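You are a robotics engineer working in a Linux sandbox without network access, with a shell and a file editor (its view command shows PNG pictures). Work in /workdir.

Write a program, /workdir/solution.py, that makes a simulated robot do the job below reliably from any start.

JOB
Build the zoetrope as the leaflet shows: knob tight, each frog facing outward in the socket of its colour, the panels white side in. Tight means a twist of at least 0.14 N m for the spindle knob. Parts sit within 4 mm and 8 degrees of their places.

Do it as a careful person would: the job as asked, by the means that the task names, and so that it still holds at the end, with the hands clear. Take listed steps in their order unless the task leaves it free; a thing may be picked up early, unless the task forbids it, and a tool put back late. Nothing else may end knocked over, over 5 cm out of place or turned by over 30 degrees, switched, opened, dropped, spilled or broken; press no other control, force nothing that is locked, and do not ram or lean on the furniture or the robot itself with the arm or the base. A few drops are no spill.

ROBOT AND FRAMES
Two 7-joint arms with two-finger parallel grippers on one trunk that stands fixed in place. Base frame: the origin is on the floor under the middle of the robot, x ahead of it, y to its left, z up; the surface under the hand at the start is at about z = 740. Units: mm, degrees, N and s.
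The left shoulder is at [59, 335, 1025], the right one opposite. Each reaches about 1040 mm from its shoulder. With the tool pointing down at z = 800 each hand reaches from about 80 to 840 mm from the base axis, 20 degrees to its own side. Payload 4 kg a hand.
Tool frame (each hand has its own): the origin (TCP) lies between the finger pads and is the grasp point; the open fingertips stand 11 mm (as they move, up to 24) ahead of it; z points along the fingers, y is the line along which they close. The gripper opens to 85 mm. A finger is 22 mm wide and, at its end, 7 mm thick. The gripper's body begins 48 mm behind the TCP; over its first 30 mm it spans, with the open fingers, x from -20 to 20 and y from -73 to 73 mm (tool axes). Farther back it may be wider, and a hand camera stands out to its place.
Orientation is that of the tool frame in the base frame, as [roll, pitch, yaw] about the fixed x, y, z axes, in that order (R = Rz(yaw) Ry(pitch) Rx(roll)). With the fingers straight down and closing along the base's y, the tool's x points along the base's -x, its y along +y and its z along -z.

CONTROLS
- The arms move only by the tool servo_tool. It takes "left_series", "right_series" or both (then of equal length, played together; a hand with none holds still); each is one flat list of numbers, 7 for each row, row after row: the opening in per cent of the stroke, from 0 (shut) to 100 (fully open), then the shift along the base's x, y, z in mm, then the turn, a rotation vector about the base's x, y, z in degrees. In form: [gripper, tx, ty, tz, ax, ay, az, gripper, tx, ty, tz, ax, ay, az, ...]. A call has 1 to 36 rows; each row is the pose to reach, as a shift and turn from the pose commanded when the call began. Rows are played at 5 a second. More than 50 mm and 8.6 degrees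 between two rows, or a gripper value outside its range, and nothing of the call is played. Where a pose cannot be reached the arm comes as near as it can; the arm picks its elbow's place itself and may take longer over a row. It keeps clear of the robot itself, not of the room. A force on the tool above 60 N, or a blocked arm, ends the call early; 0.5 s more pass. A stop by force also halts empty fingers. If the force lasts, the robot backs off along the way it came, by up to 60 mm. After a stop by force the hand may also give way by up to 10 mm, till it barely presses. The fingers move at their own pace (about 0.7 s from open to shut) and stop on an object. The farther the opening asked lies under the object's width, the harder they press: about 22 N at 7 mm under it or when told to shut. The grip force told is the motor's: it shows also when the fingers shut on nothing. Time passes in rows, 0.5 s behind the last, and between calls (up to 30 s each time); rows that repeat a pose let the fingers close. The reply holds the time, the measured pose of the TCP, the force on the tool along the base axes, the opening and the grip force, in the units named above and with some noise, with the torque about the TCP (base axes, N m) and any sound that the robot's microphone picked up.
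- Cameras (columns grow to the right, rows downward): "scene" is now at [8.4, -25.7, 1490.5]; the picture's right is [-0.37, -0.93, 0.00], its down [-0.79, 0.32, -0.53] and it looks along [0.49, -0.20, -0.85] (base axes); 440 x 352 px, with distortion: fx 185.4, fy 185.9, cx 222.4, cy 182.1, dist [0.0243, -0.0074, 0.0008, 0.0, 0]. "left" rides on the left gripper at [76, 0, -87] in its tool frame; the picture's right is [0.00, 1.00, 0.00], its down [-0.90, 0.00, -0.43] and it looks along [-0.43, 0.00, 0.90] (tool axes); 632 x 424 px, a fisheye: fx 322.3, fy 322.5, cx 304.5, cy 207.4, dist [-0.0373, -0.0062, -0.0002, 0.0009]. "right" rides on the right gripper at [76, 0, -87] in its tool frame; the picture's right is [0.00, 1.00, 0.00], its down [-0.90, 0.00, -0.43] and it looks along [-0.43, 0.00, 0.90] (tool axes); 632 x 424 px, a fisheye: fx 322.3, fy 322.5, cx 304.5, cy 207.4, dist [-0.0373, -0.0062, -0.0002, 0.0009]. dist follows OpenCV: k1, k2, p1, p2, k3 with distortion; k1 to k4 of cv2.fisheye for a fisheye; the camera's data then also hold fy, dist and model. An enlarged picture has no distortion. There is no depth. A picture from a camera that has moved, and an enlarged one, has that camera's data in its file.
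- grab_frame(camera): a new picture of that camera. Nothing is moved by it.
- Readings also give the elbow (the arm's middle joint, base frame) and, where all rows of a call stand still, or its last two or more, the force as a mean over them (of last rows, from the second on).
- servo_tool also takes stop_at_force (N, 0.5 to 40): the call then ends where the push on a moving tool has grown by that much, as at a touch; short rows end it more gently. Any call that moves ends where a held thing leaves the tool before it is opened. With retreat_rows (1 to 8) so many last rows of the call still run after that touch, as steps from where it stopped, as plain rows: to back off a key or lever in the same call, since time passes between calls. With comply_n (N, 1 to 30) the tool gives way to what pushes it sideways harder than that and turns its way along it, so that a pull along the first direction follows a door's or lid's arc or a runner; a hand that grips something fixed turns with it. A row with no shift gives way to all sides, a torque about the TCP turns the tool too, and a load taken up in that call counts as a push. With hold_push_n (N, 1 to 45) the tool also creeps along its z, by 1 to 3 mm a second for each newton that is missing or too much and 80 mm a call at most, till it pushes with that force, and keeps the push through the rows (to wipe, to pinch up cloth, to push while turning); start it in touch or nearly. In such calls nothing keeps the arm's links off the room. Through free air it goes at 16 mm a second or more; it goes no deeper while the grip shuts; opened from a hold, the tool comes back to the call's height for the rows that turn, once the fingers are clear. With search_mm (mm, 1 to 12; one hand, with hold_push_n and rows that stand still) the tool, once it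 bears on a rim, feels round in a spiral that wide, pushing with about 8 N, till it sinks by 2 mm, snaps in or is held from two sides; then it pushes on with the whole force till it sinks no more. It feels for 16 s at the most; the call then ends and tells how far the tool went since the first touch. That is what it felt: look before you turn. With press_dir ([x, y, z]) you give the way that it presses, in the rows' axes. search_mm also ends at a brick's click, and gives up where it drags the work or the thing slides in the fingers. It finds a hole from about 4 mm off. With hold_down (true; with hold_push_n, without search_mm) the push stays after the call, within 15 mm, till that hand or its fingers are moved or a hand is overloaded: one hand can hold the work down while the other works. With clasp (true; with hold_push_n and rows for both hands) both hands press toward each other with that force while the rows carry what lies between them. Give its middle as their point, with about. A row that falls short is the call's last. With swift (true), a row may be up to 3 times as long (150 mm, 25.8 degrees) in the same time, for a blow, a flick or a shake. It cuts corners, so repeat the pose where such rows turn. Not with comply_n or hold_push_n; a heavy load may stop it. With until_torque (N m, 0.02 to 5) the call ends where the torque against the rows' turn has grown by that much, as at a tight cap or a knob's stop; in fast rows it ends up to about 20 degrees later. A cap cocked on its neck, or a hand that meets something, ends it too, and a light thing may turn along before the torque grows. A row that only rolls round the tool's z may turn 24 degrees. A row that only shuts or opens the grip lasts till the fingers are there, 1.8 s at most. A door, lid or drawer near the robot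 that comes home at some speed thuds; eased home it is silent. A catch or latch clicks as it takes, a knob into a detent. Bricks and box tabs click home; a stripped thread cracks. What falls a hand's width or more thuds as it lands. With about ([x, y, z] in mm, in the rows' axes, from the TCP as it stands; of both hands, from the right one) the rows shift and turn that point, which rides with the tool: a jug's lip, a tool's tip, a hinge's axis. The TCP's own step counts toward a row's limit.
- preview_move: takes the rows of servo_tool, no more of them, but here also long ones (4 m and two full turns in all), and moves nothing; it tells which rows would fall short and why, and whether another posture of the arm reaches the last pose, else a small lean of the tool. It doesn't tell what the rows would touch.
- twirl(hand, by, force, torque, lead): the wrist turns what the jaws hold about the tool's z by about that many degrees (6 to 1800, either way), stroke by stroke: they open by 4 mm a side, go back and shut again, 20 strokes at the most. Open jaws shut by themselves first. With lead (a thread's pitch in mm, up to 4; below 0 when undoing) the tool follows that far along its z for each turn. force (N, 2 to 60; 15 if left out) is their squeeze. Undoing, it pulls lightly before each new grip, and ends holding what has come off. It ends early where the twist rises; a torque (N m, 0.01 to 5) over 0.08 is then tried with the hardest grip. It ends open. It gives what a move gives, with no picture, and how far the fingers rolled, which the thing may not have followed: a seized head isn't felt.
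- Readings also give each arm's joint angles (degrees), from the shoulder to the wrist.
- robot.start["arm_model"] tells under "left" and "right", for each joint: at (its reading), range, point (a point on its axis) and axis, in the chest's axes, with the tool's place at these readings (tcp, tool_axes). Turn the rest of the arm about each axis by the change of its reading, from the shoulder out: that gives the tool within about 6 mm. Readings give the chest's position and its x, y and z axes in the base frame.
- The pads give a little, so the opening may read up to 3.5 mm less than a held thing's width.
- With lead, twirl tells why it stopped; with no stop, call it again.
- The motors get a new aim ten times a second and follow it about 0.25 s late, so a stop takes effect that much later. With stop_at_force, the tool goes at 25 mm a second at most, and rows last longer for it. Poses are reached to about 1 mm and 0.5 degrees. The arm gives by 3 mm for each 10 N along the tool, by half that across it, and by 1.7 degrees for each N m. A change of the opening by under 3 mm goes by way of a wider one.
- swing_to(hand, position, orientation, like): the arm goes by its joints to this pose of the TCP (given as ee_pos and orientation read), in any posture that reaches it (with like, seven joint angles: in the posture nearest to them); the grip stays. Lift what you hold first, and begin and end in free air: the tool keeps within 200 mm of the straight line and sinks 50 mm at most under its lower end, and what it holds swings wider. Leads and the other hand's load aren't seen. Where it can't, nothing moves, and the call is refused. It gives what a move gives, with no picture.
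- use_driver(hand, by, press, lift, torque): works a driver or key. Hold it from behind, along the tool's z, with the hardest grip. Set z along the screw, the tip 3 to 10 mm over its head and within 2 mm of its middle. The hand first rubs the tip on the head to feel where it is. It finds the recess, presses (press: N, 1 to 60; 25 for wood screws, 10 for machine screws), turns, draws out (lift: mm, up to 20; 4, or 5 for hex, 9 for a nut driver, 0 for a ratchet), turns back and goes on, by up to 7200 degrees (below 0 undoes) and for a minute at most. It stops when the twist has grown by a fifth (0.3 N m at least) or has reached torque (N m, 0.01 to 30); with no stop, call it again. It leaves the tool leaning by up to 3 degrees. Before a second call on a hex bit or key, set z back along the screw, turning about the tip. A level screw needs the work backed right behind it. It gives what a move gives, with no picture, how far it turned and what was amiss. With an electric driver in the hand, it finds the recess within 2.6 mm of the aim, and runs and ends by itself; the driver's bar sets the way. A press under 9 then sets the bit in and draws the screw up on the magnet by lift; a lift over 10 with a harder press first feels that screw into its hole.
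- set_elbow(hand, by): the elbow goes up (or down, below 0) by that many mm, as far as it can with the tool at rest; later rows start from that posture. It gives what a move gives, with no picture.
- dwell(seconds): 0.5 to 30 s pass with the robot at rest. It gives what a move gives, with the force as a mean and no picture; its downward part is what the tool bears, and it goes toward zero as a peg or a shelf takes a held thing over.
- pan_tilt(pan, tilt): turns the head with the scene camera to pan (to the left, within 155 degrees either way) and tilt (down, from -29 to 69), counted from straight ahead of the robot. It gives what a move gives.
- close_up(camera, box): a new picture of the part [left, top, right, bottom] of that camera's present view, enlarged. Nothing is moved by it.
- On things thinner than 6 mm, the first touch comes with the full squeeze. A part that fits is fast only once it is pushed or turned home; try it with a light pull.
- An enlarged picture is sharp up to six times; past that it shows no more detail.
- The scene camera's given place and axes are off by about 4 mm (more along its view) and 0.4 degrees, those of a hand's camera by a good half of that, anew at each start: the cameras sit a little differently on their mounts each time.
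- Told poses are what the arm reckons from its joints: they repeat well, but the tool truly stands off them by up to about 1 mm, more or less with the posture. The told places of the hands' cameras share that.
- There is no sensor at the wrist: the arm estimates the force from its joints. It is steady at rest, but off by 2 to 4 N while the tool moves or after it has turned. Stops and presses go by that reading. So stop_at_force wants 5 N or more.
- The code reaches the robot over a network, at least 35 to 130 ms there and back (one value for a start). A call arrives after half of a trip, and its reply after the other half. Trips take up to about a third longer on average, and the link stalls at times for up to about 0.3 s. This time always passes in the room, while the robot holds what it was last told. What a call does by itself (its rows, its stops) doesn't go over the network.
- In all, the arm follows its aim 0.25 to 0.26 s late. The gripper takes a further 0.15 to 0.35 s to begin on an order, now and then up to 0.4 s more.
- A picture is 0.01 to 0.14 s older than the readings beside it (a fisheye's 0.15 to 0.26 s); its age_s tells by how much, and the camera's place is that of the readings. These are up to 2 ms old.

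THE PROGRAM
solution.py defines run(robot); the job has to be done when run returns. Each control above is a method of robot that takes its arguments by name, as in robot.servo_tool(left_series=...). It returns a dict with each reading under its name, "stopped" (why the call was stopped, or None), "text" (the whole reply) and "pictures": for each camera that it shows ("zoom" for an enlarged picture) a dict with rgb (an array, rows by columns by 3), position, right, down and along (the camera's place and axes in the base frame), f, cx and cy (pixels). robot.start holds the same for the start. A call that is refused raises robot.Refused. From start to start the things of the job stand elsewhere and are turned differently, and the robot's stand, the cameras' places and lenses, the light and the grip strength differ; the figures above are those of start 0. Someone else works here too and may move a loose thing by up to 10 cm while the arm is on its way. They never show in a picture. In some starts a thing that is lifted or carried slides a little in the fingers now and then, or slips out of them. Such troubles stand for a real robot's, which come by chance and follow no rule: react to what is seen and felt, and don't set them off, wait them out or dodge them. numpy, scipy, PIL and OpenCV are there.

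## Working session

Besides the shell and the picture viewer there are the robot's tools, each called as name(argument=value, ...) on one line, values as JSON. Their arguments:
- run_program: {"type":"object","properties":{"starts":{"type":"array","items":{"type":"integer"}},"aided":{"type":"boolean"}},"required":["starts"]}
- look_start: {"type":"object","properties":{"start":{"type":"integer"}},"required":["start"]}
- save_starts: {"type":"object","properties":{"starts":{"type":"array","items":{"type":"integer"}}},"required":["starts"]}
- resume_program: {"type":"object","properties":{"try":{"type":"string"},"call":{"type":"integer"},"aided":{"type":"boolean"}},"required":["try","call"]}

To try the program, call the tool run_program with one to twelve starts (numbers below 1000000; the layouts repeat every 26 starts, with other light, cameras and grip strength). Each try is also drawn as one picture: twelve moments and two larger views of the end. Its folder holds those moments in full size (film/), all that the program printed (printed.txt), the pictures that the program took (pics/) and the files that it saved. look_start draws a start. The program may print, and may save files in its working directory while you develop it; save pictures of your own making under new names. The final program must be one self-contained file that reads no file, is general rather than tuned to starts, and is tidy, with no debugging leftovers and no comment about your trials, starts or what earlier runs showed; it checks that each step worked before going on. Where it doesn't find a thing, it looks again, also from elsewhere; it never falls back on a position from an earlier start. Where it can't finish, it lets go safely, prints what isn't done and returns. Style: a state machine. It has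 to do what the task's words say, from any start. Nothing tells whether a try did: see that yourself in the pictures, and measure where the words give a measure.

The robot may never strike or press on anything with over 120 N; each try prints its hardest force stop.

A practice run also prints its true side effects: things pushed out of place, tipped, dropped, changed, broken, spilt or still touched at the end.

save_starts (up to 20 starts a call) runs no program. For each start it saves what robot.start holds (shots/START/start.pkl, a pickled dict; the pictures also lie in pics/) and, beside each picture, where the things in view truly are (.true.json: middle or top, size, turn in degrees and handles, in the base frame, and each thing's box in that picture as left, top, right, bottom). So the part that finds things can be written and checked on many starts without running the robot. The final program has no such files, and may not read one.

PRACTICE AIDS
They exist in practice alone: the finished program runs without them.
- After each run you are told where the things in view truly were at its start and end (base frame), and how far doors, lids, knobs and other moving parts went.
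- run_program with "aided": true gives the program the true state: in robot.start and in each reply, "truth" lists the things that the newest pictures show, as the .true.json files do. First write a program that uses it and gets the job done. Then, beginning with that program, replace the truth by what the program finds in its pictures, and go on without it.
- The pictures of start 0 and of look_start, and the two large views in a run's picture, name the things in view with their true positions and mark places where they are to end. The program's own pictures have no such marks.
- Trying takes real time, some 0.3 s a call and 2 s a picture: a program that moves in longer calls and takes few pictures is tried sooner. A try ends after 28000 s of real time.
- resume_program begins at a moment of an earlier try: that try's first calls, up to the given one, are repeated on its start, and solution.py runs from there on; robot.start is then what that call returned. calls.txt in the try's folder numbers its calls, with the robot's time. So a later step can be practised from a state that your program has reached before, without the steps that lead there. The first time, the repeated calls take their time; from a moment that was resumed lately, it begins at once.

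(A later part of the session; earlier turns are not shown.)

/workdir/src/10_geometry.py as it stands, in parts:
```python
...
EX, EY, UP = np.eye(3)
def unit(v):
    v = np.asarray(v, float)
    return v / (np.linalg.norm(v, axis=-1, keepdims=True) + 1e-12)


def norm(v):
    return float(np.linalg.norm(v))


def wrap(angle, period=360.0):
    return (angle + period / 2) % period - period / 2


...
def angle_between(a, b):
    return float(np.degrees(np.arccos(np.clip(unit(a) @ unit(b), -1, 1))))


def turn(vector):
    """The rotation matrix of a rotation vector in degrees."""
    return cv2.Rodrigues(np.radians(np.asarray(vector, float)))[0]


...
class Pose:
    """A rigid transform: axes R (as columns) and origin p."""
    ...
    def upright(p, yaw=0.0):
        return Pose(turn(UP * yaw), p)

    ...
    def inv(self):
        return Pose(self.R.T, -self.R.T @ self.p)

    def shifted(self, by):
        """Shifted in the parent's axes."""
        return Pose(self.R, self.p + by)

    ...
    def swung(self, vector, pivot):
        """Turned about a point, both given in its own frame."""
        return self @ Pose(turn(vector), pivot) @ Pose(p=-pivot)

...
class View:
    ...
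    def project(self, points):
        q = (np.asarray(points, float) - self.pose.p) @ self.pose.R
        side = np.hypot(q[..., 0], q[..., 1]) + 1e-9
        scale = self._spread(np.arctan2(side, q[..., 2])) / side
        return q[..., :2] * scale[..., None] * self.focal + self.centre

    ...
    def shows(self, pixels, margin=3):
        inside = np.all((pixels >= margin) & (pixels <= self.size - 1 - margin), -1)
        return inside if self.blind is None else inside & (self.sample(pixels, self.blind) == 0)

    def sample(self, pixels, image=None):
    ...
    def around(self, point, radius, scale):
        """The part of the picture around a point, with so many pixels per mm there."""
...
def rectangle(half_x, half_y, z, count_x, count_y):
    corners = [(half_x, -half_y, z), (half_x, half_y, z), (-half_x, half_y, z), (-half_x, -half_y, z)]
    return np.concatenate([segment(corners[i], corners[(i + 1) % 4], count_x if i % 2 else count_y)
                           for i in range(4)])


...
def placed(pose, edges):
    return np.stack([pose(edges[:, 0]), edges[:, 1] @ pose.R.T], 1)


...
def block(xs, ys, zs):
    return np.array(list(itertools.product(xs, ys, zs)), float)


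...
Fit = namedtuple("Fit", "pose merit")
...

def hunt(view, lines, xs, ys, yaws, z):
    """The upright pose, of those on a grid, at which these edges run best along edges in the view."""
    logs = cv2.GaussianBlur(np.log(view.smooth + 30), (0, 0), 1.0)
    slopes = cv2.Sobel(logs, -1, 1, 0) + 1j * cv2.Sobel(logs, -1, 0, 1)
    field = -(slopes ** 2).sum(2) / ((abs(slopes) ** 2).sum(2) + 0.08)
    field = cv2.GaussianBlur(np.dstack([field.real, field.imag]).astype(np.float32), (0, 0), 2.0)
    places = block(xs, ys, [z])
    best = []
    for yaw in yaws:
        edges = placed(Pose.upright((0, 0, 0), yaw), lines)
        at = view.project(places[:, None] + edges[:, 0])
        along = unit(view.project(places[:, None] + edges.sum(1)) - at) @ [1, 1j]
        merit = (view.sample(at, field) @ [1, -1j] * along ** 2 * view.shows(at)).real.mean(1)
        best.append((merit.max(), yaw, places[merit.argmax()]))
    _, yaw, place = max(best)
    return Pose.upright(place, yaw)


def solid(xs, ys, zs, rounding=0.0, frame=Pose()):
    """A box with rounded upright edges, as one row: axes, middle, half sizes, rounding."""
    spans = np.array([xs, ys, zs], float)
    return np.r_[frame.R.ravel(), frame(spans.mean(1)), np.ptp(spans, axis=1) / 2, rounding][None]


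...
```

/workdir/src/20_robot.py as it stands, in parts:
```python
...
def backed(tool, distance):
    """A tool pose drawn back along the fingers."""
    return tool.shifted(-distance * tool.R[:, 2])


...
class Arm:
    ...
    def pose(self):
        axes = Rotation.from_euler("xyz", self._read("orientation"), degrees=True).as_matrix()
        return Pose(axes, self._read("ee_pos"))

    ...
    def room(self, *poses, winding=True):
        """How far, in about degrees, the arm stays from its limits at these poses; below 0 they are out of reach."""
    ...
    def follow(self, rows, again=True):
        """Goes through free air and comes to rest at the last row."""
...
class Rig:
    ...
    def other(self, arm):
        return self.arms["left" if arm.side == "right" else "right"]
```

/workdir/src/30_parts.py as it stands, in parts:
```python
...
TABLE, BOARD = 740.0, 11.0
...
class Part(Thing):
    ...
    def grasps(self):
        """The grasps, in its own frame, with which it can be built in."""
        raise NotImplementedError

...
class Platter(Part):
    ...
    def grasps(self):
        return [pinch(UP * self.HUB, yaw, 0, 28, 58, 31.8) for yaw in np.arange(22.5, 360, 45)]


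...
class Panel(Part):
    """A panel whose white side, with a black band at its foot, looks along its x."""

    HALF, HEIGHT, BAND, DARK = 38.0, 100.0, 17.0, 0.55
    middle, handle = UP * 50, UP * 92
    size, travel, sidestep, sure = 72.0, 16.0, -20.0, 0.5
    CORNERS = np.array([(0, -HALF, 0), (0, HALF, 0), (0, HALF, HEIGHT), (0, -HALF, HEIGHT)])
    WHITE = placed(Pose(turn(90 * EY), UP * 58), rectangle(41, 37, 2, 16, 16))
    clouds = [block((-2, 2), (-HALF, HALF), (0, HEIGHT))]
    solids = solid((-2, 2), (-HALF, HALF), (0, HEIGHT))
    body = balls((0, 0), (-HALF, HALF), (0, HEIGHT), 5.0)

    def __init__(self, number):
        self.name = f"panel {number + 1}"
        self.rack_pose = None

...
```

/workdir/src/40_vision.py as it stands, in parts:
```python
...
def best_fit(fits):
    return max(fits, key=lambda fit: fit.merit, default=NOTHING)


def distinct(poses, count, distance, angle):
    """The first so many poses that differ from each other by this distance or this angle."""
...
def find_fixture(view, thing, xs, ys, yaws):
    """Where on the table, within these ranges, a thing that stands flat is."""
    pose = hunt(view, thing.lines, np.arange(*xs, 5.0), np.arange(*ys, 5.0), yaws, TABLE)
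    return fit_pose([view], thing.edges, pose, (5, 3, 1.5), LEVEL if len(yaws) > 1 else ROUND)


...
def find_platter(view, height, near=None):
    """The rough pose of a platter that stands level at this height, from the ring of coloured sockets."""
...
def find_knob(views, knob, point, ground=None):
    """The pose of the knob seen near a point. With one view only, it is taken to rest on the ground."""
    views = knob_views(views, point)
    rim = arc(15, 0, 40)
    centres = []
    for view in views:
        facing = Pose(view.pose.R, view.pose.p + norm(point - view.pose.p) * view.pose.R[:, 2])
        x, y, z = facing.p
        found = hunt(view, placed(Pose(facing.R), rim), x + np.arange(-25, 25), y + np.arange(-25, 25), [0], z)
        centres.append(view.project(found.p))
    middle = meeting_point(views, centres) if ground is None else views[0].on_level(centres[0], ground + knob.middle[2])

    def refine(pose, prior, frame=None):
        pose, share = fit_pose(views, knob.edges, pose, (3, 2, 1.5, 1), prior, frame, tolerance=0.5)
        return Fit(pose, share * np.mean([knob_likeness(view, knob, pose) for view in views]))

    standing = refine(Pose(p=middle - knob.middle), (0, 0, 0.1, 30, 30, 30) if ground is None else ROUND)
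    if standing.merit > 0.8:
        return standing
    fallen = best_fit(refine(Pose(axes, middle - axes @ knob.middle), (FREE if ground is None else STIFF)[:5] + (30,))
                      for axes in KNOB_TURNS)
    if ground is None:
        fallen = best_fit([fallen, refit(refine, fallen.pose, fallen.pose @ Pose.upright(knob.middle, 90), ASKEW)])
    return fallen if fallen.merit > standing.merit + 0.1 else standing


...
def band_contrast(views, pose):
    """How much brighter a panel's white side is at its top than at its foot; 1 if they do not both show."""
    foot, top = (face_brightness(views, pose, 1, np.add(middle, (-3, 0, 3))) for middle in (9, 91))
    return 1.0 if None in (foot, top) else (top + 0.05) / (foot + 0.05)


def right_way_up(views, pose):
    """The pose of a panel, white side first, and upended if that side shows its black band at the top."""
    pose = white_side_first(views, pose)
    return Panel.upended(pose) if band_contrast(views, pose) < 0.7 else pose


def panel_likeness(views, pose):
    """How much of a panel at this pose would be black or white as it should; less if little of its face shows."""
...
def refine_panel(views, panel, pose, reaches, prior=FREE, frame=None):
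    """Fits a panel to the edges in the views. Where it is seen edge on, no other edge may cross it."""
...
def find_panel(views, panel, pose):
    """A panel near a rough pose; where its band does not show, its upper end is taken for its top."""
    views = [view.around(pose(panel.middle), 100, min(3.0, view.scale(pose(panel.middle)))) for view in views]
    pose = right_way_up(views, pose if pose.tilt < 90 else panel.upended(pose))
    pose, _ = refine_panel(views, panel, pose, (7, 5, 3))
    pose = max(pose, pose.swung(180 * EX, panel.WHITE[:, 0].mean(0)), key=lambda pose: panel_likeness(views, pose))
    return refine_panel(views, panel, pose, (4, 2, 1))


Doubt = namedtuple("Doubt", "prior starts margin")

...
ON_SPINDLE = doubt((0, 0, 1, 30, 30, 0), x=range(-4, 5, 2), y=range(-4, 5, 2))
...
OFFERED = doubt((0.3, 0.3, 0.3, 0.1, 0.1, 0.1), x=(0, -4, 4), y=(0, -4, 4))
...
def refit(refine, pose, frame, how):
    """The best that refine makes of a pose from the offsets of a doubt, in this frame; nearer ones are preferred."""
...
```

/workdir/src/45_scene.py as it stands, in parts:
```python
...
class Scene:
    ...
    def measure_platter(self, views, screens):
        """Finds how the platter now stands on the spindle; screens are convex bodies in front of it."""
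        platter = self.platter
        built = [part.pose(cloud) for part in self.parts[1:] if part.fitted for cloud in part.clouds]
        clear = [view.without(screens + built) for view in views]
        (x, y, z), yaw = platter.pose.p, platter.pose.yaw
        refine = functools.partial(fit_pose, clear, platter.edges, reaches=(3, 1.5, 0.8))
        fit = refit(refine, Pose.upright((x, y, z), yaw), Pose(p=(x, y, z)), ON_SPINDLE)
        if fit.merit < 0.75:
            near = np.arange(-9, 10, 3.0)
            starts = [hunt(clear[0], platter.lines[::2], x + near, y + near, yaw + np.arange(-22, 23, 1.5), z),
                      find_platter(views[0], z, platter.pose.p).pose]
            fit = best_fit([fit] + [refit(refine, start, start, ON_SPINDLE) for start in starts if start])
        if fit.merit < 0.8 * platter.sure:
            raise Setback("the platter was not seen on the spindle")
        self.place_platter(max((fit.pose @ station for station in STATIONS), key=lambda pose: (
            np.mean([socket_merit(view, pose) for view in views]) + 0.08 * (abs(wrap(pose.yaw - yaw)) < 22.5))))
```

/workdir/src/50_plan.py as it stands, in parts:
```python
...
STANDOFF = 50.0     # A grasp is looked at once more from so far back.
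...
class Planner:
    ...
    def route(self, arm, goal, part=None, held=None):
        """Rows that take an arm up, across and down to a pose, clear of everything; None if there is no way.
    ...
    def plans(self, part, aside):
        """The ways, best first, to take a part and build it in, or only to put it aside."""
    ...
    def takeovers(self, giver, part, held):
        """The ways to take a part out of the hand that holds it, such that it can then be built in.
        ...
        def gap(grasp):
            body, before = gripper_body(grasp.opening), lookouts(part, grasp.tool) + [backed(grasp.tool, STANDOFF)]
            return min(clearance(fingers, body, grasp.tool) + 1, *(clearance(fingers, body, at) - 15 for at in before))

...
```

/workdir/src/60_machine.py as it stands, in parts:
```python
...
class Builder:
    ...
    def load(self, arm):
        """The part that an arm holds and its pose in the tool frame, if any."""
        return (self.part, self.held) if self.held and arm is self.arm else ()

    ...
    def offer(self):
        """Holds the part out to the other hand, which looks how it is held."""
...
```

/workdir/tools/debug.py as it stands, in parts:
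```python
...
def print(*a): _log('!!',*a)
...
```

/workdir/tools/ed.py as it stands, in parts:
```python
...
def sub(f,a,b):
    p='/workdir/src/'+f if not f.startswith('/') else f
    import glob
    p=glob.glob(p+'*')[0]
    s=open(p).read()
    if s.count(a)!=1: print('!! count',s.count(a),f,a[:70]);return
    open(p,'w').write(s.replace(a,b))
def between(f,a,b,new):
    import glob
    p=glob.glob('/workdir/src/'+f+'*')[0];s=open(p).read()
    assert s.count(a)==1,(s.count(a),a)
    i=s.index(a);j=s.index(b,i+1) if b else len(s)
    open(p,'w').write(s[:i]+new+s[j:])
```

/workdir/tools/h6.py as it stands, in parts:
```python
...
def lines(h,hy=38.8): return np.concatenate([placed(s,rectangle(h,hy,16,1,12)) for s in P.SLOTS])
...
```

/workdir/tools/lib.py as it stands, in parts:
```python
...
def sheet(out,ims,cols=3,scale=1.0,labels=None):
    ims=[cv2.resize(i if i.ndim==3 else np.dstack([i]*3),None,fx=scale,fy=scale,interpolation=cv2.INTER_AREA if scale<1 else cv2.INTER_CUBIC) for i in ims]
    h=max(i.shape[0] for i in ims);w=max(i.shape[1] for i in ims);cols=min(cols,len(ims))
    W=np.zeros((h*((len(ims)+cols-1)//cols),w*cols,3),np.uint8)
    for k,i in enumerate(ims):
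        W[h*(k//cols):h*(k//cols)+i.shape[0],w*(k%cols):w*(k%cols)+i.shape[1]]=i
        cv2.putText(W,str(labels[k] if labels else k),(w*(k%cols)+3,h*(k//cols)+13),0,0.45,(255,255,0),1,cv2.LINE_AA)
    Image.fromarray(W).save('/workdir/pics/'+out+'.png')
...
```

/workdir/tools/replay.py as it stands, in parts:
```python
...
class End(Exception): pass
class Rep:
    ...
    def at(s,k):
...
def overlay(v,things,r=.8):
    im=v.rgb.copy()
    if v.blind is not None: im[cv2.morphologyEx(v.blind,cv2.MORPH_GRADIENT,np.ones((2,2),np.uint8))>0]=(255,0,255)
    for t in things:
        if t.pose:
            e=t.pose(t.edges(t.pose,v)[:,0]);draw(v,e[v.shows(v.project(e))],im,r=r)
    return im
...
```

View /workdir/pics/a.png

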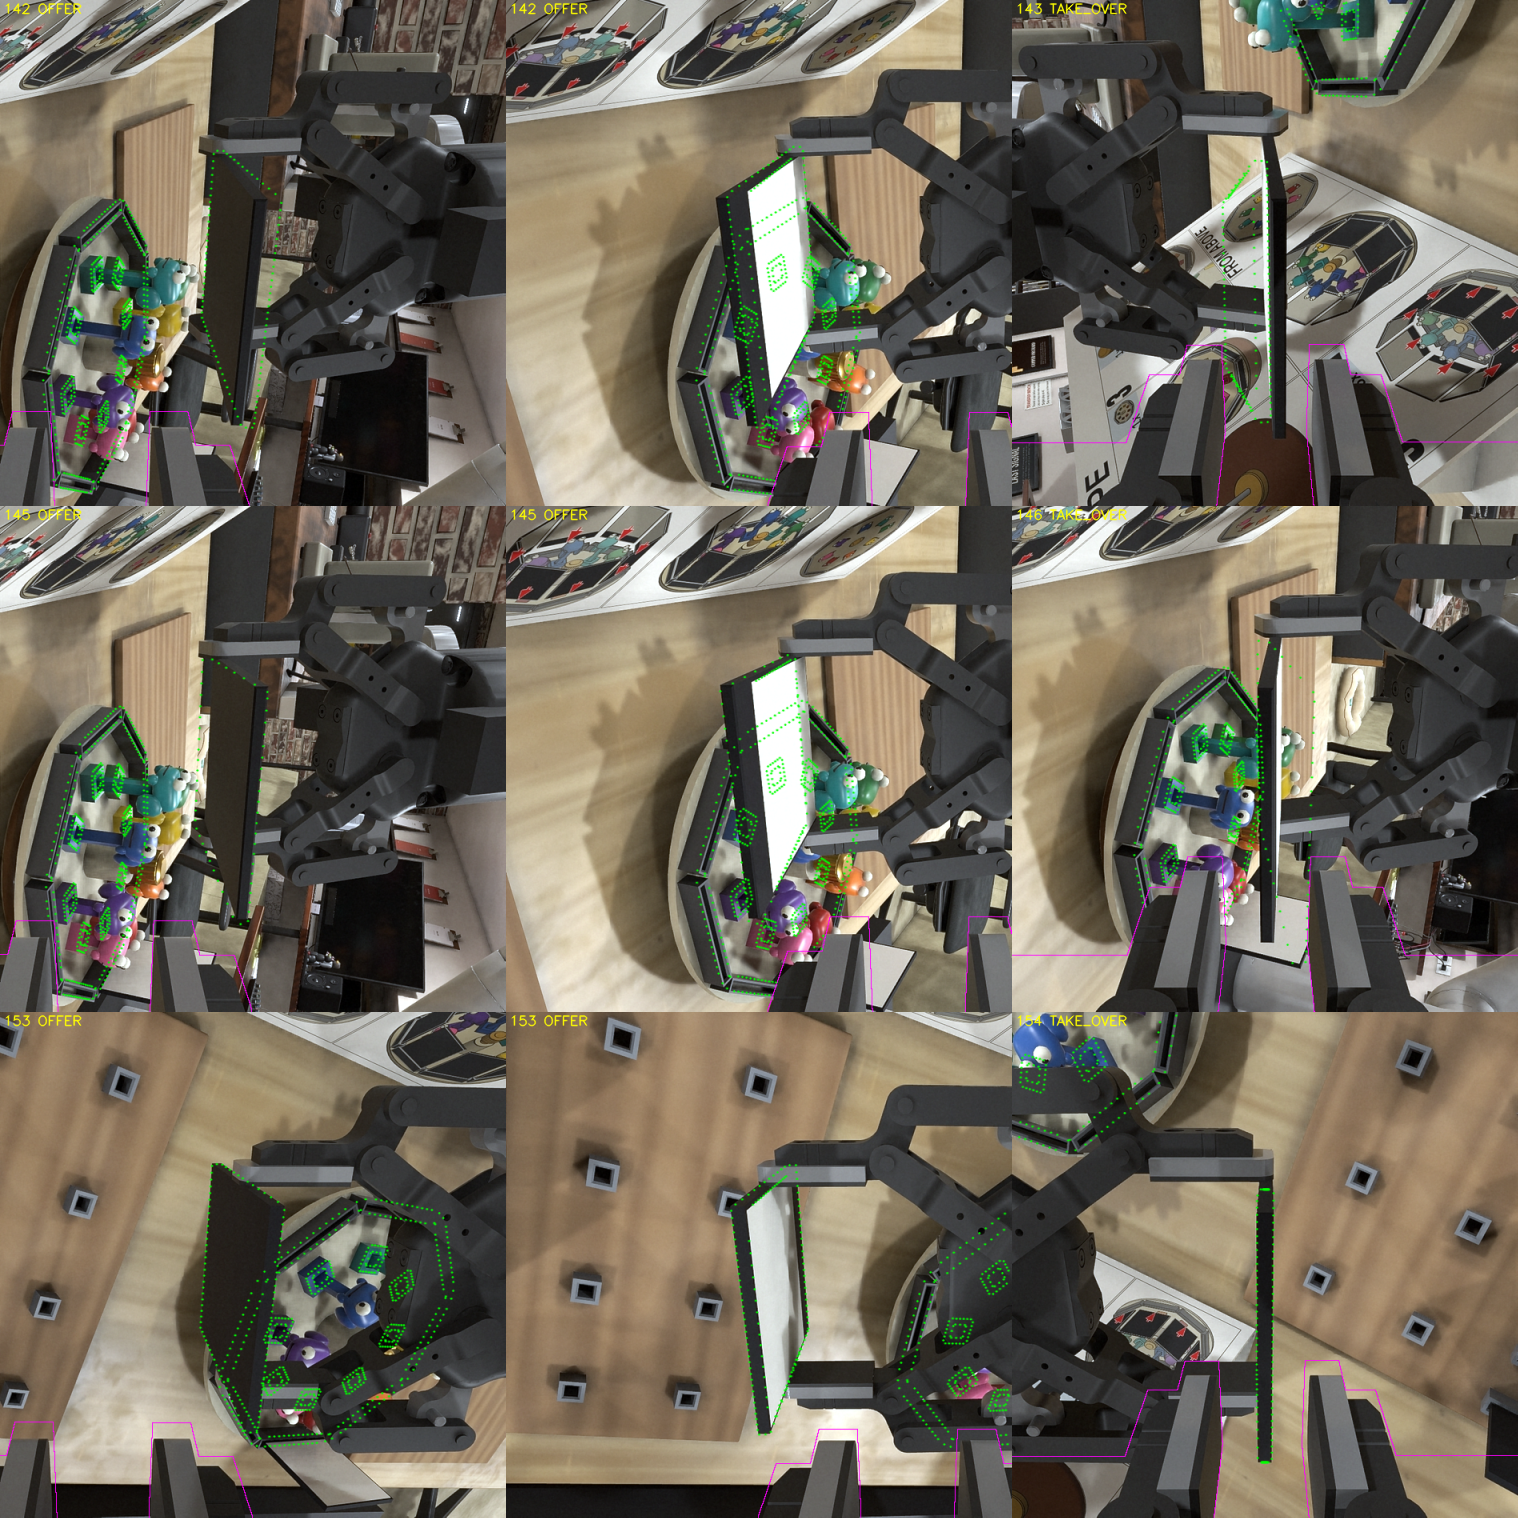

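```bash
cd /workdir/tools; cat > /tmp/e.py <<'E'
from replay import *; import lib; from lib import _pp; lib._log=lambda *a:None
for st,k in ((99,185),(90,142),(91,200),(92,271),(95,132),(95,186)):
    R=Rep(25,st);b,s=R.at(k);giver,part=b.arm,b.part;taker=b.rig.other(giver)
    print(st,k,'way',b.plans[0].way)
    for plan in b.planner.takeovers(giver,part,b.held):
        tool=part.pose@plan.grasp.tool
        print('  ',plan.way.name,'c%.1f'%plan.cost,'spin',plan.spin,'room %.1f ang %.0f'%(taker.room(tool),angle_between(tool.R[:,2],taker.pose.R[:,2])),'gap %.0f %.0f'%taker.pose.gap(tool),b.planner.route(taker,backed(tool,STANDOFF)) is not None)
    b0,_=R.at(k-1);print('   before',[(p.way.name,round(p.cost,1)) for p in b0.planner.takeovers(b0.arm,b0.part,b0.held)], 'turned by %.0f'%b0.held.gap(b.held)[1])
E
PYTHONPATH=$PYTHONPATH:. timeout 570 python3 /tmp/e.py
```

```text
99 185 way Way.HANDED
   DIRECT c0.5 spin 0.0 room -57.3 ang 180 gap 216 180 False
   DIRECT c0.5 spin 0.0 room -57.3 ang 180 gap 216 180 False
   DIRECT c3.5 spin 0.0 room -71.6 ang 168 gap 216 180 False
   DIRECT c3.5 spin 0.0 room -39.2 ang 168 gap 216 168 False
   DIRECT c6.5 spin 0.0 room -81.9 ang 156 gap 215 180 False
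   DIRECT c6.5 spin 0.0 room -18.5 ang 156 gap 215 156 False
   before [('DIRECT', 0.5), ('DIRECT', 0.5), ('DIRECT', 3.5), ('DIRECT', 3.5), ('DIRECT', 6.5), ('DIRECT', 6.5)] turned by 180
90 142 way Way.HANDED
   DIRECT c0.5 spin 0.0 room -26.3 ang 180 gap 213 180 False
   DIRECT c0.5 spin 0.0 room -26.3 ang 180 gap 213 180 False
   DIRECT c3.5 spin 0.0 room -34.1 ang 168 gap 212 180 False
   DIRECT c3.5 spin 0.0 room -27.3 ang 168 gap 212 168 False
   DIRECT c6.5 spin 0.0 room -20.5 ang 156 gap 212 156 False
   DIRECT c6.5 spin 0.0 room -41.8 ang 156 gap 212 180 False
   before [('DIRECT', 0.5), ('DIRECT', 0.5), ('DIRECT', 3.5), ('DIRECT', 3.5), ('DIRECT', 6.5), ('DIRECT', 6.5)] turned by 180
91 200 way Way.HANDED
   DIRECT c0.5 spin 0.0 room -84.8 ang 179 gap 213 180 False
   DIRECT c2.4 spin 0.0 room -84.8 ang 179 gap 213 179 False
   DIRECT c4.4 spin 0.0 room -64.9 ang 168 gap 212 179 False
   DIRECT c6.5 spin 0.0 room -41.2 ang 156 gap 212 179 False
   before [('DIRECT', 0.5), ('DIRECT', np.float64(2.4)), ('DIRECT', np.float64(4.4)), ('DIRECT', 6.5)] turned by 180
92 271 way Way.HANDED
   DIRECT c0.5 spin 0.0 room -75.6 ang 179 gap 213 179 False
   DIRECT c0.5 spin 0.0 room -75.6 ang 179 gap 213 180 False
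   DIRECT c3.5 spin 0.0 room -91.7 ang 167 gap 212 180 False
   DIRECT c3.5 spin 0.0 room -55.6 ang 169 gap 212 169 False
   DIRECT c6.5 spin 0.0 room -103.7 ang 155 gap 212 180 False
   DIRECT c6.5 spin 0.0 room -32.1 ang 157 gap 212 157 False
   before [('DIRECT', 0.5), ('DIRECT', 0.5), ('DIRECT', 3.5), ('DIRECT', 3.5), ('DIRECT', 6.5), ('DIRECT', 6.5)] turned by 179
95 132 way Way.HANDED
   DIRECT c0.5 spin 0.0 room -65.8 ang 179 gap 214 179 False
   DIRECT c0.5 spin 0.0 room -65.8 ang 179 gap 214 180 False
   DIRECT c3.5 spin 0.0 room -47.7 ang 167 gap 213 167 False
   DIRECT c3.5 spin 0.0 room -79.7 ang 169 gap 213 180 False
   DIRECT c6.5 spin 0.0 room -25.8 ang 155 gap 213 155 False
   DIRECT c6.5 spin 0.0 room -89.2 ang 157 gap 213 180 False
   before [('DIRECT', 0.5), ('DIRECT', 0.5), ('DIRECT', 3.5), ('DIRECT', 3.5), ('DIRECT', 6.5), ('DIRECT', 6.5)] turned by 180
95 186 way Way.HANDED
   DIRECT c0.5 spin 0.0 room -46.6 ang 180 gap 219 180 False
   DIRECT c0.5 spin 0.0 room -46.6 ang 180 gap 219 180 False
   DIRECT c3.5 spin 0.0 room -64.2 ang 168 gap 218 180 False
   DIRECT c3.5 spin 0.0 room -25.2 ang 168 gap 218 168 False
   DIRECT c6.8 spin 0.0 room -77.6 ang 156 gap 218 180 False
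   DIRECT c9.2 spin 0.0 room -15.1 ang 156 gap 218 156 False
   before [('DIRECT', 0.5), ('DIRECT', 0.5), ('DIRECT', 3.5), ('DIRECT', 3.5), ('DIRECT', np.float64(6.8)), ('DIRECT', np.float64(9.2))] turned by 180
```

```bash
cd /workdir/tools; cat ed.py; grep -n "hunt(" ../src/*.py; cat > /tmp/p.py <<'E'
from ed import *
between('10','def hunt(','def solid(','''def edge_field(view):
    """For each pixel, the doubled direction of the edge that runs there; the clearer the edge, the longer it is."""
    logs = cv2.GaussianBlur(np.log(view.smooth + 30), (0, 0), 1.0)
    slopes = cv2.Sobel(logs, -1, 1, 0) + 1j * cv2.Sobel(logs, -1, 0, 1)
    field = -(slopes ** 2).sum(2) / ((abs(slopes) ** 2).sum(2) + 0.08)
    return cv2.GaussianBlur(np.dstack([field.real, field.imag]).astype(np.float32), (0, 0), 2.0)


def hunt(views, lines, places, yaws, frame=Pose()):
    """For each yaw in a frame, the pose at that place where these edges run best along those seen; the best first."""
    fields, found = [edge_field(view) for view in views], []
    places = frame(places)
    for yaw in yaws:
        turned, merit = Pose(frame.R @ turn(UP * yaw)), 0.0
        edges = placed(turned, lines)
        for view, field in zip(views, fields):
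            at = view.project(places[:, None] + edges[:, 0])
            along = unit(view.project(places[:, None] + edges.sum(1)) - at) @ [1, 1j]
            merit = merit + (view.sample(at, field) @ [1, -1j] * along ** 2 * view.shows(at)).real.mean(1)
        found.append(Fit(turned.shifted(places[merit.argmax()]), merit.max()))
    return [fit.pose for fit in sorted(found, key=lambda fit: -fit.merit)]


''')
sub('40','pose = hunt(view, thing.lines, np.arange(*xs, 5.0), np.arange(*ys, 5.0), yaws, TABLE)','pose = hunt([view], thing.lines, block(np.arange(*xs, 5.0), np.arange(*ys, 5.0), [TABLE]), yaws)[0]')
sub('40','''        x, y, z = facing.p
        found = hunt(view, placed(Pose(facing.R), rim), x + np.arange(-25, 25), y + np.arange(-25, 25), [0], z)
        centres.append(view.project(found.p))''','''        found = hunt([view], placed(Pose(facing.R), rim), facing.p + block(range(-25, 25), range(-25, 25), [0]), [0])
        centres.append(view.project(found[0].p))''')
sub('45','''            near = np.arange(-9, 10, 3.0)
            starts = [hunt(clear[0], platter.lines[::2], x + near, y + near, yaw + np.arange(-22, 23, 1.5), z),
                      find_platter(views[0], z, platter.pose.p).pose]''','''            near = block(range(-9, 10, 3), range(-9, 10, 3), [0])
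            starts = [hunt(clear[:1], platter.lines[::2], near, np.arange(-22, 23, 1.5), last)[0],
                      find_platter(views[0], last.p[2], last.p).pose]''')
sub('45','''        (x, y, z), yaw = platter.pose.p, platter.pose.yaw
''','''        last = Pose.upright(platter.pose.p, platter.pose.yaw)
''')
sub('45','refit(refine, Pose.upright((x, y, z), yaw), Pose(p=(x, y, z)), ON_SPINDLE)','refit(refine, last, Pose(p=last.p), ON_SPINDLE)')
sub('45','abs(wrap(pose.yaw - yaw)) < 22.5','pose.gap(last)[1] < 22.5')
sub('30','''    WHITE = placed(''','''    lines = placed(Pose(turn(90 * EY), middle), rectangle(HEIGHT / 2, HALF, 0, 8, 8))
    WHITE = placed(''')
sub('40','''Doubt = namedtuple(''','''def panel_in_fingers(views, panel, pose, tool):
    """A panel that a tool took at about this pose, however it has slid and turned between the fingers."""
    frame, near = Pose(tool.R @ turn(90 * EX), pose(panel.middle)), range(-36, 37, 4)
    coarse, inside = [view.around(frame.p, 110, 0.8) for view in views], frame.inv() @ pose
    starts = hunt(coarse, placed(inside, panel.lines), block(near, near, [0]), range(-90, 90, 4), frame)
    return best_fit(find_panel(views, panel, start @ inside) for start in distinct(starts, 8, 8, 6))


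Doubt = namedtuple(''')
E
PYTHONPATH=$PYTHONPATH:. python3 /tmp/p.py
cat > /tmp/e.py <<'E'
from replay import *; import lib; from lib import _pp; lib._log=lambda *a:None
import time
out=[]
for d in sorted(glob.glob('/workdir/runs/02[5]_start*')):
    run,st=int(d.split('/')[-1][:3]),int(d.split('start')[-1])
    try: R=Rep(run,st)
    except Exception as e: continue
    for k,(name,n,sn) in enumerate(R.snaps):
        if name=='OFFER' and sn['part'].startswith('panel'):
            b,s=R.at(k);got={}
            o=b.scene.remeasure
            def rm(views,part,pose,axes,how): got.update(views=views,pose=pose,axes=axes);raise End('x')
            b.scene.remeasure=rm
            b.planner.meetings=lambda g,p,h:[(g.pose@h,p.grasps()[0])]
            def go(arm,courses,again=True): arm.follow([]);return 0
            b.go=go;b.use=lambda a:None
            try: b.offer()
            except (End,Setback) as e: pass
            if not got: continue
            views,pose,part=got['views'],got['pose'],b.part
            t=time.time();f=o(views,part,pose,got['axes'],OFFERED);t1=time.time()
            g=panel_in_fingers(views,part,pose,b.arm.pose);t2=time.time()
            fp=right_way_up(views,f.pose)
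            print(st,k,'w%.0f old %.2f bc %.1f lk %.2f'%(b.arm.width,f.merit,band_contrast(views,fp),panel_likeness(views,fp)),
              '| new %.2f bc %.1f lk %.2f'%(g.merit,band_contrast(views,g.pose),panel_likeness(views,g.pose))+' d%.0f/%.0f'%(norm(g.pose(part.middle)-fp(part.middle)),g.pose.gap(fp)[1]),'%.1fs'%(t2-t1),flush=True)
            out.append((st,k,views,pose,b.arm.pose,b.arm.width,fp,g.pose))
pickle.dump(out,open('/tmp/offers.pkl','wb'))
E
PYTHONPATH=$PYTHONPATH:. timeout 570 python3 /tmp/e.py
```

```text
import sys
def sub(f,a,b):
    p='/workdir/src/'+f if not f.startswith('/') else f
    import glob
    p=glob.glob(p+'*')[0]
    s=open(p).read()
    if s.count(a)!=1: print('!! count',s.count(a),f,a[:70]);return
    open(p,'w').write(s.replace(a,b))
def between(f,a,b,new):
    import glob
    p=glob.glob('/workdir/src/'+f+'*')[0];s=open(p).read()
    assert s.count(a)==1,(s.count(a),a)
    i=s.index(a);j=s.index(b,i+1) if b else len(s)
    open(p,'w').write(s[:i]+new+s[j:])
../src/10_geometry.py:398:def hunt(view, lines, xs, ys, yaws, z):
../src/40_vision.py:47:    pose = hunt(view, thing.lines, np.arange(*xs, 5.0), np.arange(*ys, 5.0), yaws, TABLE)
../src/40_vision.py:238:        found = hunt(view, placed(Pose(facing.R), rim), x + np.arange(-25, 25), y + np.arange(-25, 25), [0], z)
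../src/45_scene.py:259:            starts = [hunt(clear[0], platter.lines[::2], x + near, y + near, yaw + np.arange(-22, 23, 1.5), z),
100 112 w76 old 0.76 bc 4.5 lk 0.96 | new 0.48 bc 3.4 lk 0.99 d14/180 4.4s
100 198 w76 old 0.57 bc 2.0 lk 0.90 | new 0.45 bc 0.3 lk 0.72 d15/1 3.2s
101 142 w76 old 0.58 bc 1.5 lk 0.81 | new 0.41 bc 3.9 lk 0.70 d16/180 4.3s
101 145 w76 old 0.62 bc 4.6 lk 0.88 | new 0.72 bc 3.0 lk 0.94 d3/3 4.1s
101 153 w76 old 0.76 bc 6.2 lk 0.98 | new 0.48 bc 2.0 lk 1.00 d13/179 2.9s
101 156 w76 old 0.75 bc 6.6 lk 0.97 | new 0.47 bc 0.1 lk 0.55 d46/177 2.9s
90 130 w76 old 0.80 bc 2.9 lk 0.83 | new 0.52 bc 0.9 lk 0.83 d8/180 3.0s
90 133 w76 old 0.76 bc 3.1 lk 0.82 | new 0.58 bc 0.9 lk 0.84 d9/179 2.9s
90 141 w76 old 0.80 bc 3.3 lk 0.97 | new 0.84 bc 3.3 lk 0.97 d0/0 3.5s
90 144 w76 old 0.80 bc 4.2 lk 0.90 | new 0.51 bc 3.3 lk 0.99 d16/180 3.7s
90 203 w76 old 0.29 bc 0.7 lk 0.70 | new 0.44 bc 1.0 lk 0.97 d8/178 4.1s
90 205 w76 old 0.32 bc 1.1 lk 0.72 | new 0.44 bc 1.0 lk 0.96 d6/180 3.9s
90 209 w76 old 0.35 bc 1.1 lk 0.72 | new 0.45 bc 1.0 lk 0.57 d28/47 3.9s
90 211 w76 old 0.37 bc 0.8 lk 0.69 | new 0.47 bc 1.0 lk 0.96 d6/180 3.6s
90 213 w76 old 0.35 bc 0.9 lk 0.70 | new 0.45 bc 1.0 lk 0.97 d8/180 3.3s
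90 217 w76 old 0.37 bc 0.7 lk 0.70 | new 0.50 bc 1.0 lk 0.97 d7/178 3.5s
90 219 w76 old 0.38 bc 0.7 lk 0.69 | new 0.42 bc 1.0 lk 0.58 d25/50 3.9s
90 221 w76 old 0.37 bc 0.7 lk 0.71 | new 0.42 bc 1.0 lk 0.55 d28/46 3.6s
91 148 w76 old 0.80 bc 3.2 lk 0.99 | new 0.78 bc 3.2 lk 0.97 d0/0 3.5s
91 199 w76 old 0.79 bc 2.2 lk 1.00 | new 0.75 bc 2.1 lk 1.00 d0/1 3.7s
91 202 w76 old 0.78 bc 3.4 lk 0.94 | new 0.45 bc 2.0 lk 0.99 d15/179 4.2s
91 210 w76 old 0.78 bc 2.4 lk 0.97 | new 0.78 bc 2.4 lk 0.97 d0/0 4.2s
92 137 w76 old 0.16 bc 1.6 lk 0.48 | new 0.83 bc 1.0 lk 1.00 d7/45 3.6s
92 139 w76 old 0.14 bc 2.0 lk 0.55 | new 0.82 bc 1.0 lk 1.00 d4/44 3.3s
92 149 w76 old 0.80 bc 3.1 lk 0.49 | new 0.58 bc 2.1 lk 0.57 d14/179 3.1s
92 270 w76 old 0.75 bc 3.7 lk 0.96 | new 0.74 bc 3.7 lk 0.95 d0/0 3.3s
92 273 w76 old 0.79 bc 4.5 lk 0.99 | new 0.78 bc 4.5 lk 0.99 d0/0 3.0s
93 118 w76 old 0.72 bc 2.6 lk 0.98 | new 0.68 bc 2.7 lk 0.96 d0/0 2.9s
93 122 w4 old 0.70 bc 1.1 lk 0.77 | new 0.56 bc 2.0 lk 0.66 d5/90 3.3s
93 146 w76 old 0.70 bc 3.3 lk 0.82 | new 0.47 bc 6.4 lk 0.87 d17/180 3.1s
93 162 w76 old 0.34 bc 0.9 lk 0.36 | new 0.68 bc 3.5 lk 1.00 d16/31 4.3s
93 164 w76 old 0.31 bc 0.9 lk 0.39 | new 0.80 bc 3.5 lk 1.00 d17/30 3.2s
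93 166 w76 old 0.25 bc 1.4 lk 0.40 | new 0.58 bc 3.5 lk 1.00 d12/177 3.5s
93 170 w76 old 0.28 bc 0.8 lk 0.40 | new 0.73 bc 3.5 lk 1.00 d17/30 3.9s
93 172 w76 old 0.25 bc 1.4 lk 0.40 | new 0.75 bc 3.4 lk 1.00 d13/176 3.6s
93 174 w76 old 0.26 bc 0.7 lk 0.43 | new 0.67 bc 3.3 lk 1.00 d16/29 3.2s
94 165 w76 old 0.76 bc 2.7 lk 0.72 | new 0.50 bc 2.8 lk 0.69 d6/1 3.0s
94 190 w4 old 0.44 bc 1.7 lk 0.75 | new 0.72 bc 3.6 lk 0.94 d19/89 3.6s
95 131 w76 old 0.76 bc 3.1 lk 0.66 | new 0.72 bc 3.1 lk 0.67 d0/0 3.8s
95 134 w76 old 0.72 bc 3.3 lk 0.95 | new 0.50 bc 2.0 lk 0.99 d13/180 3.8s
95 185 w76 old 0.74 bc 3.6 lk 0.59 | new 0.79 bc 3.6 lk 0.58 d1/0 4.0s
95 214 w76 old 0.75 bc 2.9 lk 0.85 | new 0.59 bc 0.9 lk 0.87 d9/180 3.4s
95 222 w76 old 0.73 bc 2.9 lk 0.76 | new 0.59 bc 2.0 lk 0.82 d13/180 3.3s
95 225 w76 old 0.72 bc 3.0 lk 0.78 | new 0.62 bc 1.9 lk 0.85 d14/180 3.4s
97 153 w76 old 0.76 bc 3.4 lk 0.96 | new 0.72 bc 3.4 lk 0.96 d0/0 3.1s
97 192 w4 old 0.82 bc 4.3 lk 0.99 | new 0.52 bc 2.5 lk 0.90 d12/91 3.8s
98 144 w77 old 0.74 bc 2.6 lk 0.87 | new 0.40 bc 1.4 lk 0.81 d10/176 3.9s
98 147 w77 old 0.75 bc 2.7 lk 0.88 | new 0.54 bc 11.6 lk 0.93 d17/180 4.1s
98 155 w76 old 0.74 bc 3.1 lk 0.84 | new 0.42 bc 2.3 lk 0.80 d3/5 3.1s
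99 152 w76 old 0.75 bc 3.2 lk 0.49 | new 0.53 bc 1.0 lk 0.77 d23/30 3.6s
99 184 w76 old 0.79 bc 4.0 lk 0.98 | new 0.82 bc 4.0 lk 0.98 d0/0 4.0s
99 187 w76 old 0.86 bc 3.1 lk 0.99 | new 0.60 bc 2.1 lk 0.88 d20/179 3.9s
```

```bash
cd /workdir/tools; cat > /tmp/p.py <<'E'
from ed import *
sub('40','''    pose = max(pose, pose.swung(180 * EX, panel.WHITE[:, 0].mean(0)), key=lambda pose: panel_likeness(views, pose))
    return refine_panel(views, panel, pose, (4, 2, 1))''','''    starts = pose, pose.swung(180 * EX, panel.WHITE[:, 0].mean(0))
    return max((refine_panel(views, panel, start, (4, 2, 1)) for start in starts),
               key=lambda fit: fit.merit * panel_likeness(views, fit.pose) ** 2)''')
E
PYTHONPATH=$PYTHONPATH:. python3 /tmp/p.py
cat > /tmp/e.py <<'E'
from replay import *; import lib; from lib import _pp; lib._log=lambda *a:None
part=Panel(0);ims=[];lb=[]
for st,k,views,pose,tool,w,fp,_ in pickle.load(open('/tmp/offers.pkl','rb')):
    g=panel_in_fingers(views,part,pose,tool);fm=refine_panel(views,part,fp,(1.5,.8)).merit
    d=norm(g.pose(part.middle)-fp(part.middle)),g.pose.gap(fp)[1]
    if d[0]>2 or d[1]>2:
        print(st,k,'w%.0f old %.2f bc %.1f lk %.2f'%(w,fm,band_contrast(views,fp),panel_likeness(views,fp)),
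              '| new %.2f bc %.1f lk %.2f'%(g.merit,band_contrast(views,g.pose),panel_likeness(views,g.pose))+' d%.0f/%.0f'%d,flush=True)
        if (st,k) in ((90,203),(92,137),(93,122),(99,152),(97,192),(90,130)):
            part.pose=g.pose;ims+=[overlay(v,[part]) for v in views];lb+=['%d %d'%(st,k)]*2
sheet('a',ims,4,.62,lb)
E
PYTHONPATH=$PYTHONPATH:. timeout 570 python3 /tmp/e.py
```

```text
100 198 w76 old 0.55 bc 2.0 lk 0.90 | new 0.81 bc 0.2 lk 0.83 d13/1
101 142 w76 old 0.50 bc 1.5 lk 0.81 | new 0.59 bc 0.3 lk 0.74 d2/2
101 145 w76 old 0.62 bc 4.6 lk 0.88 | new 0.72 bc 3.0 lk 0.94 d3/3
101 156 w76 old 0.75 bc 6.6 lk 0.97 | new 0.50 bc 1.0 lk 0.52 d61/178
90 133 w76 old 0.75 bc 3.1 lk 0.82 | new 0.58 bc 0.9 lk 0.84 d9/179
90 203 w76 old 0.35 bc 0.7 lk 0.70 | new 0.44 bc 1.0 lk 0.97 d8/178
90 205 w76 old 0.40 bc 1.1 lk 0.72 | new 0.44 bc 1.0 lk 0.96 d6/180
90 209 w76 old 0.40 bc 1.1 lk 0.72 | new 0.45 bc 1.0 lk 0.57 d28/47
90 211 w76 old 0.38 bc 0.8 lk 0.69 | new 0.52 bc 2.9 lk 0.91 d8/179
90 213 w76 old 0.39 bc 0.9 lk 0.70 | new 0.45 bc 1.0 lk 0.97 d8/180
90 217 w76 old 0.39 bc 0.7 lk 0.70 | new 0.50 bc 1.0 lk 0.97 d7/178
90 219 w76 old 0.42 bc 0.7 lk 0.69 | new 0.42 bc 1.0 lk 0.58 d25/50
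90 221 w76 old 0.43 bc 0.7 lk 0.71 | new 0.42 bc 1.0 lk 0.55 d28/46
92 137 w76 old 0.14 bc 1.6 lk 0.48 | new 0.83 bc 1.0 lk 1.00 d7/45
92 139 w76 old 0.13 bc 2.0 lk 0.55 | new 0.82 bc 1.0 lk 1.00 d4/44
93 162 w76 old 0.33 bc 0.9 lk 0.36 | new 0.68 bc 3.5 lk 1.00 d16/31
93 164 w76 old 0.32 bc 0.9 lk 0.39 | new 0.80 bc 3.5 lk 1.00 d17/30
93 166 w76 old 0.19 bc 1.4 lk 0.40 | new 0.58 bc 3.5 lk 1.00 d12/177
93 170 w76 old 0.26 bc 0.8 lk 0.40 | new 0.73 bc 3.5 lk 1.00 d17/30
93 172 w76 old 0.24 bc 1.4 lk 0.40 | new 0.75 bc 3.4 lk 1.00 d13/176
93 174 w76 old 0.27 bc 0.7 lk 0.43 | new 0.67 bc 3.3 lk 1.00 d16/29
94 165 w76 old 0.76 bc 2.7 lk 0.72 | new 0.74 bc 0.4 lk 0.63 d0/180
94 190 w4 old 0.49 bc 1.7 lk 0.75 | new 0.72 bc 3.6 lk 0.94 d19/89
95 214 w76 old 0.75 bc 2.9 lk 0.85 | new 0.59 bc 0.9 lk 0.87 d9/180
95 225 w76 old 0.72 bc 3.0 lk 0.78 | new 0.62 bc 1.9 lk 0.85 d14/180
98 155 w76 old 0.78 bc 3.1 lk 0.84 | new 0.42 bc 2.3 lk 0.80 d3/5
99 152 w76 old 0.75 bc 3.2 lk 0.49 | new 0.53 bc 1.0 lk 0.77 d23/30
```

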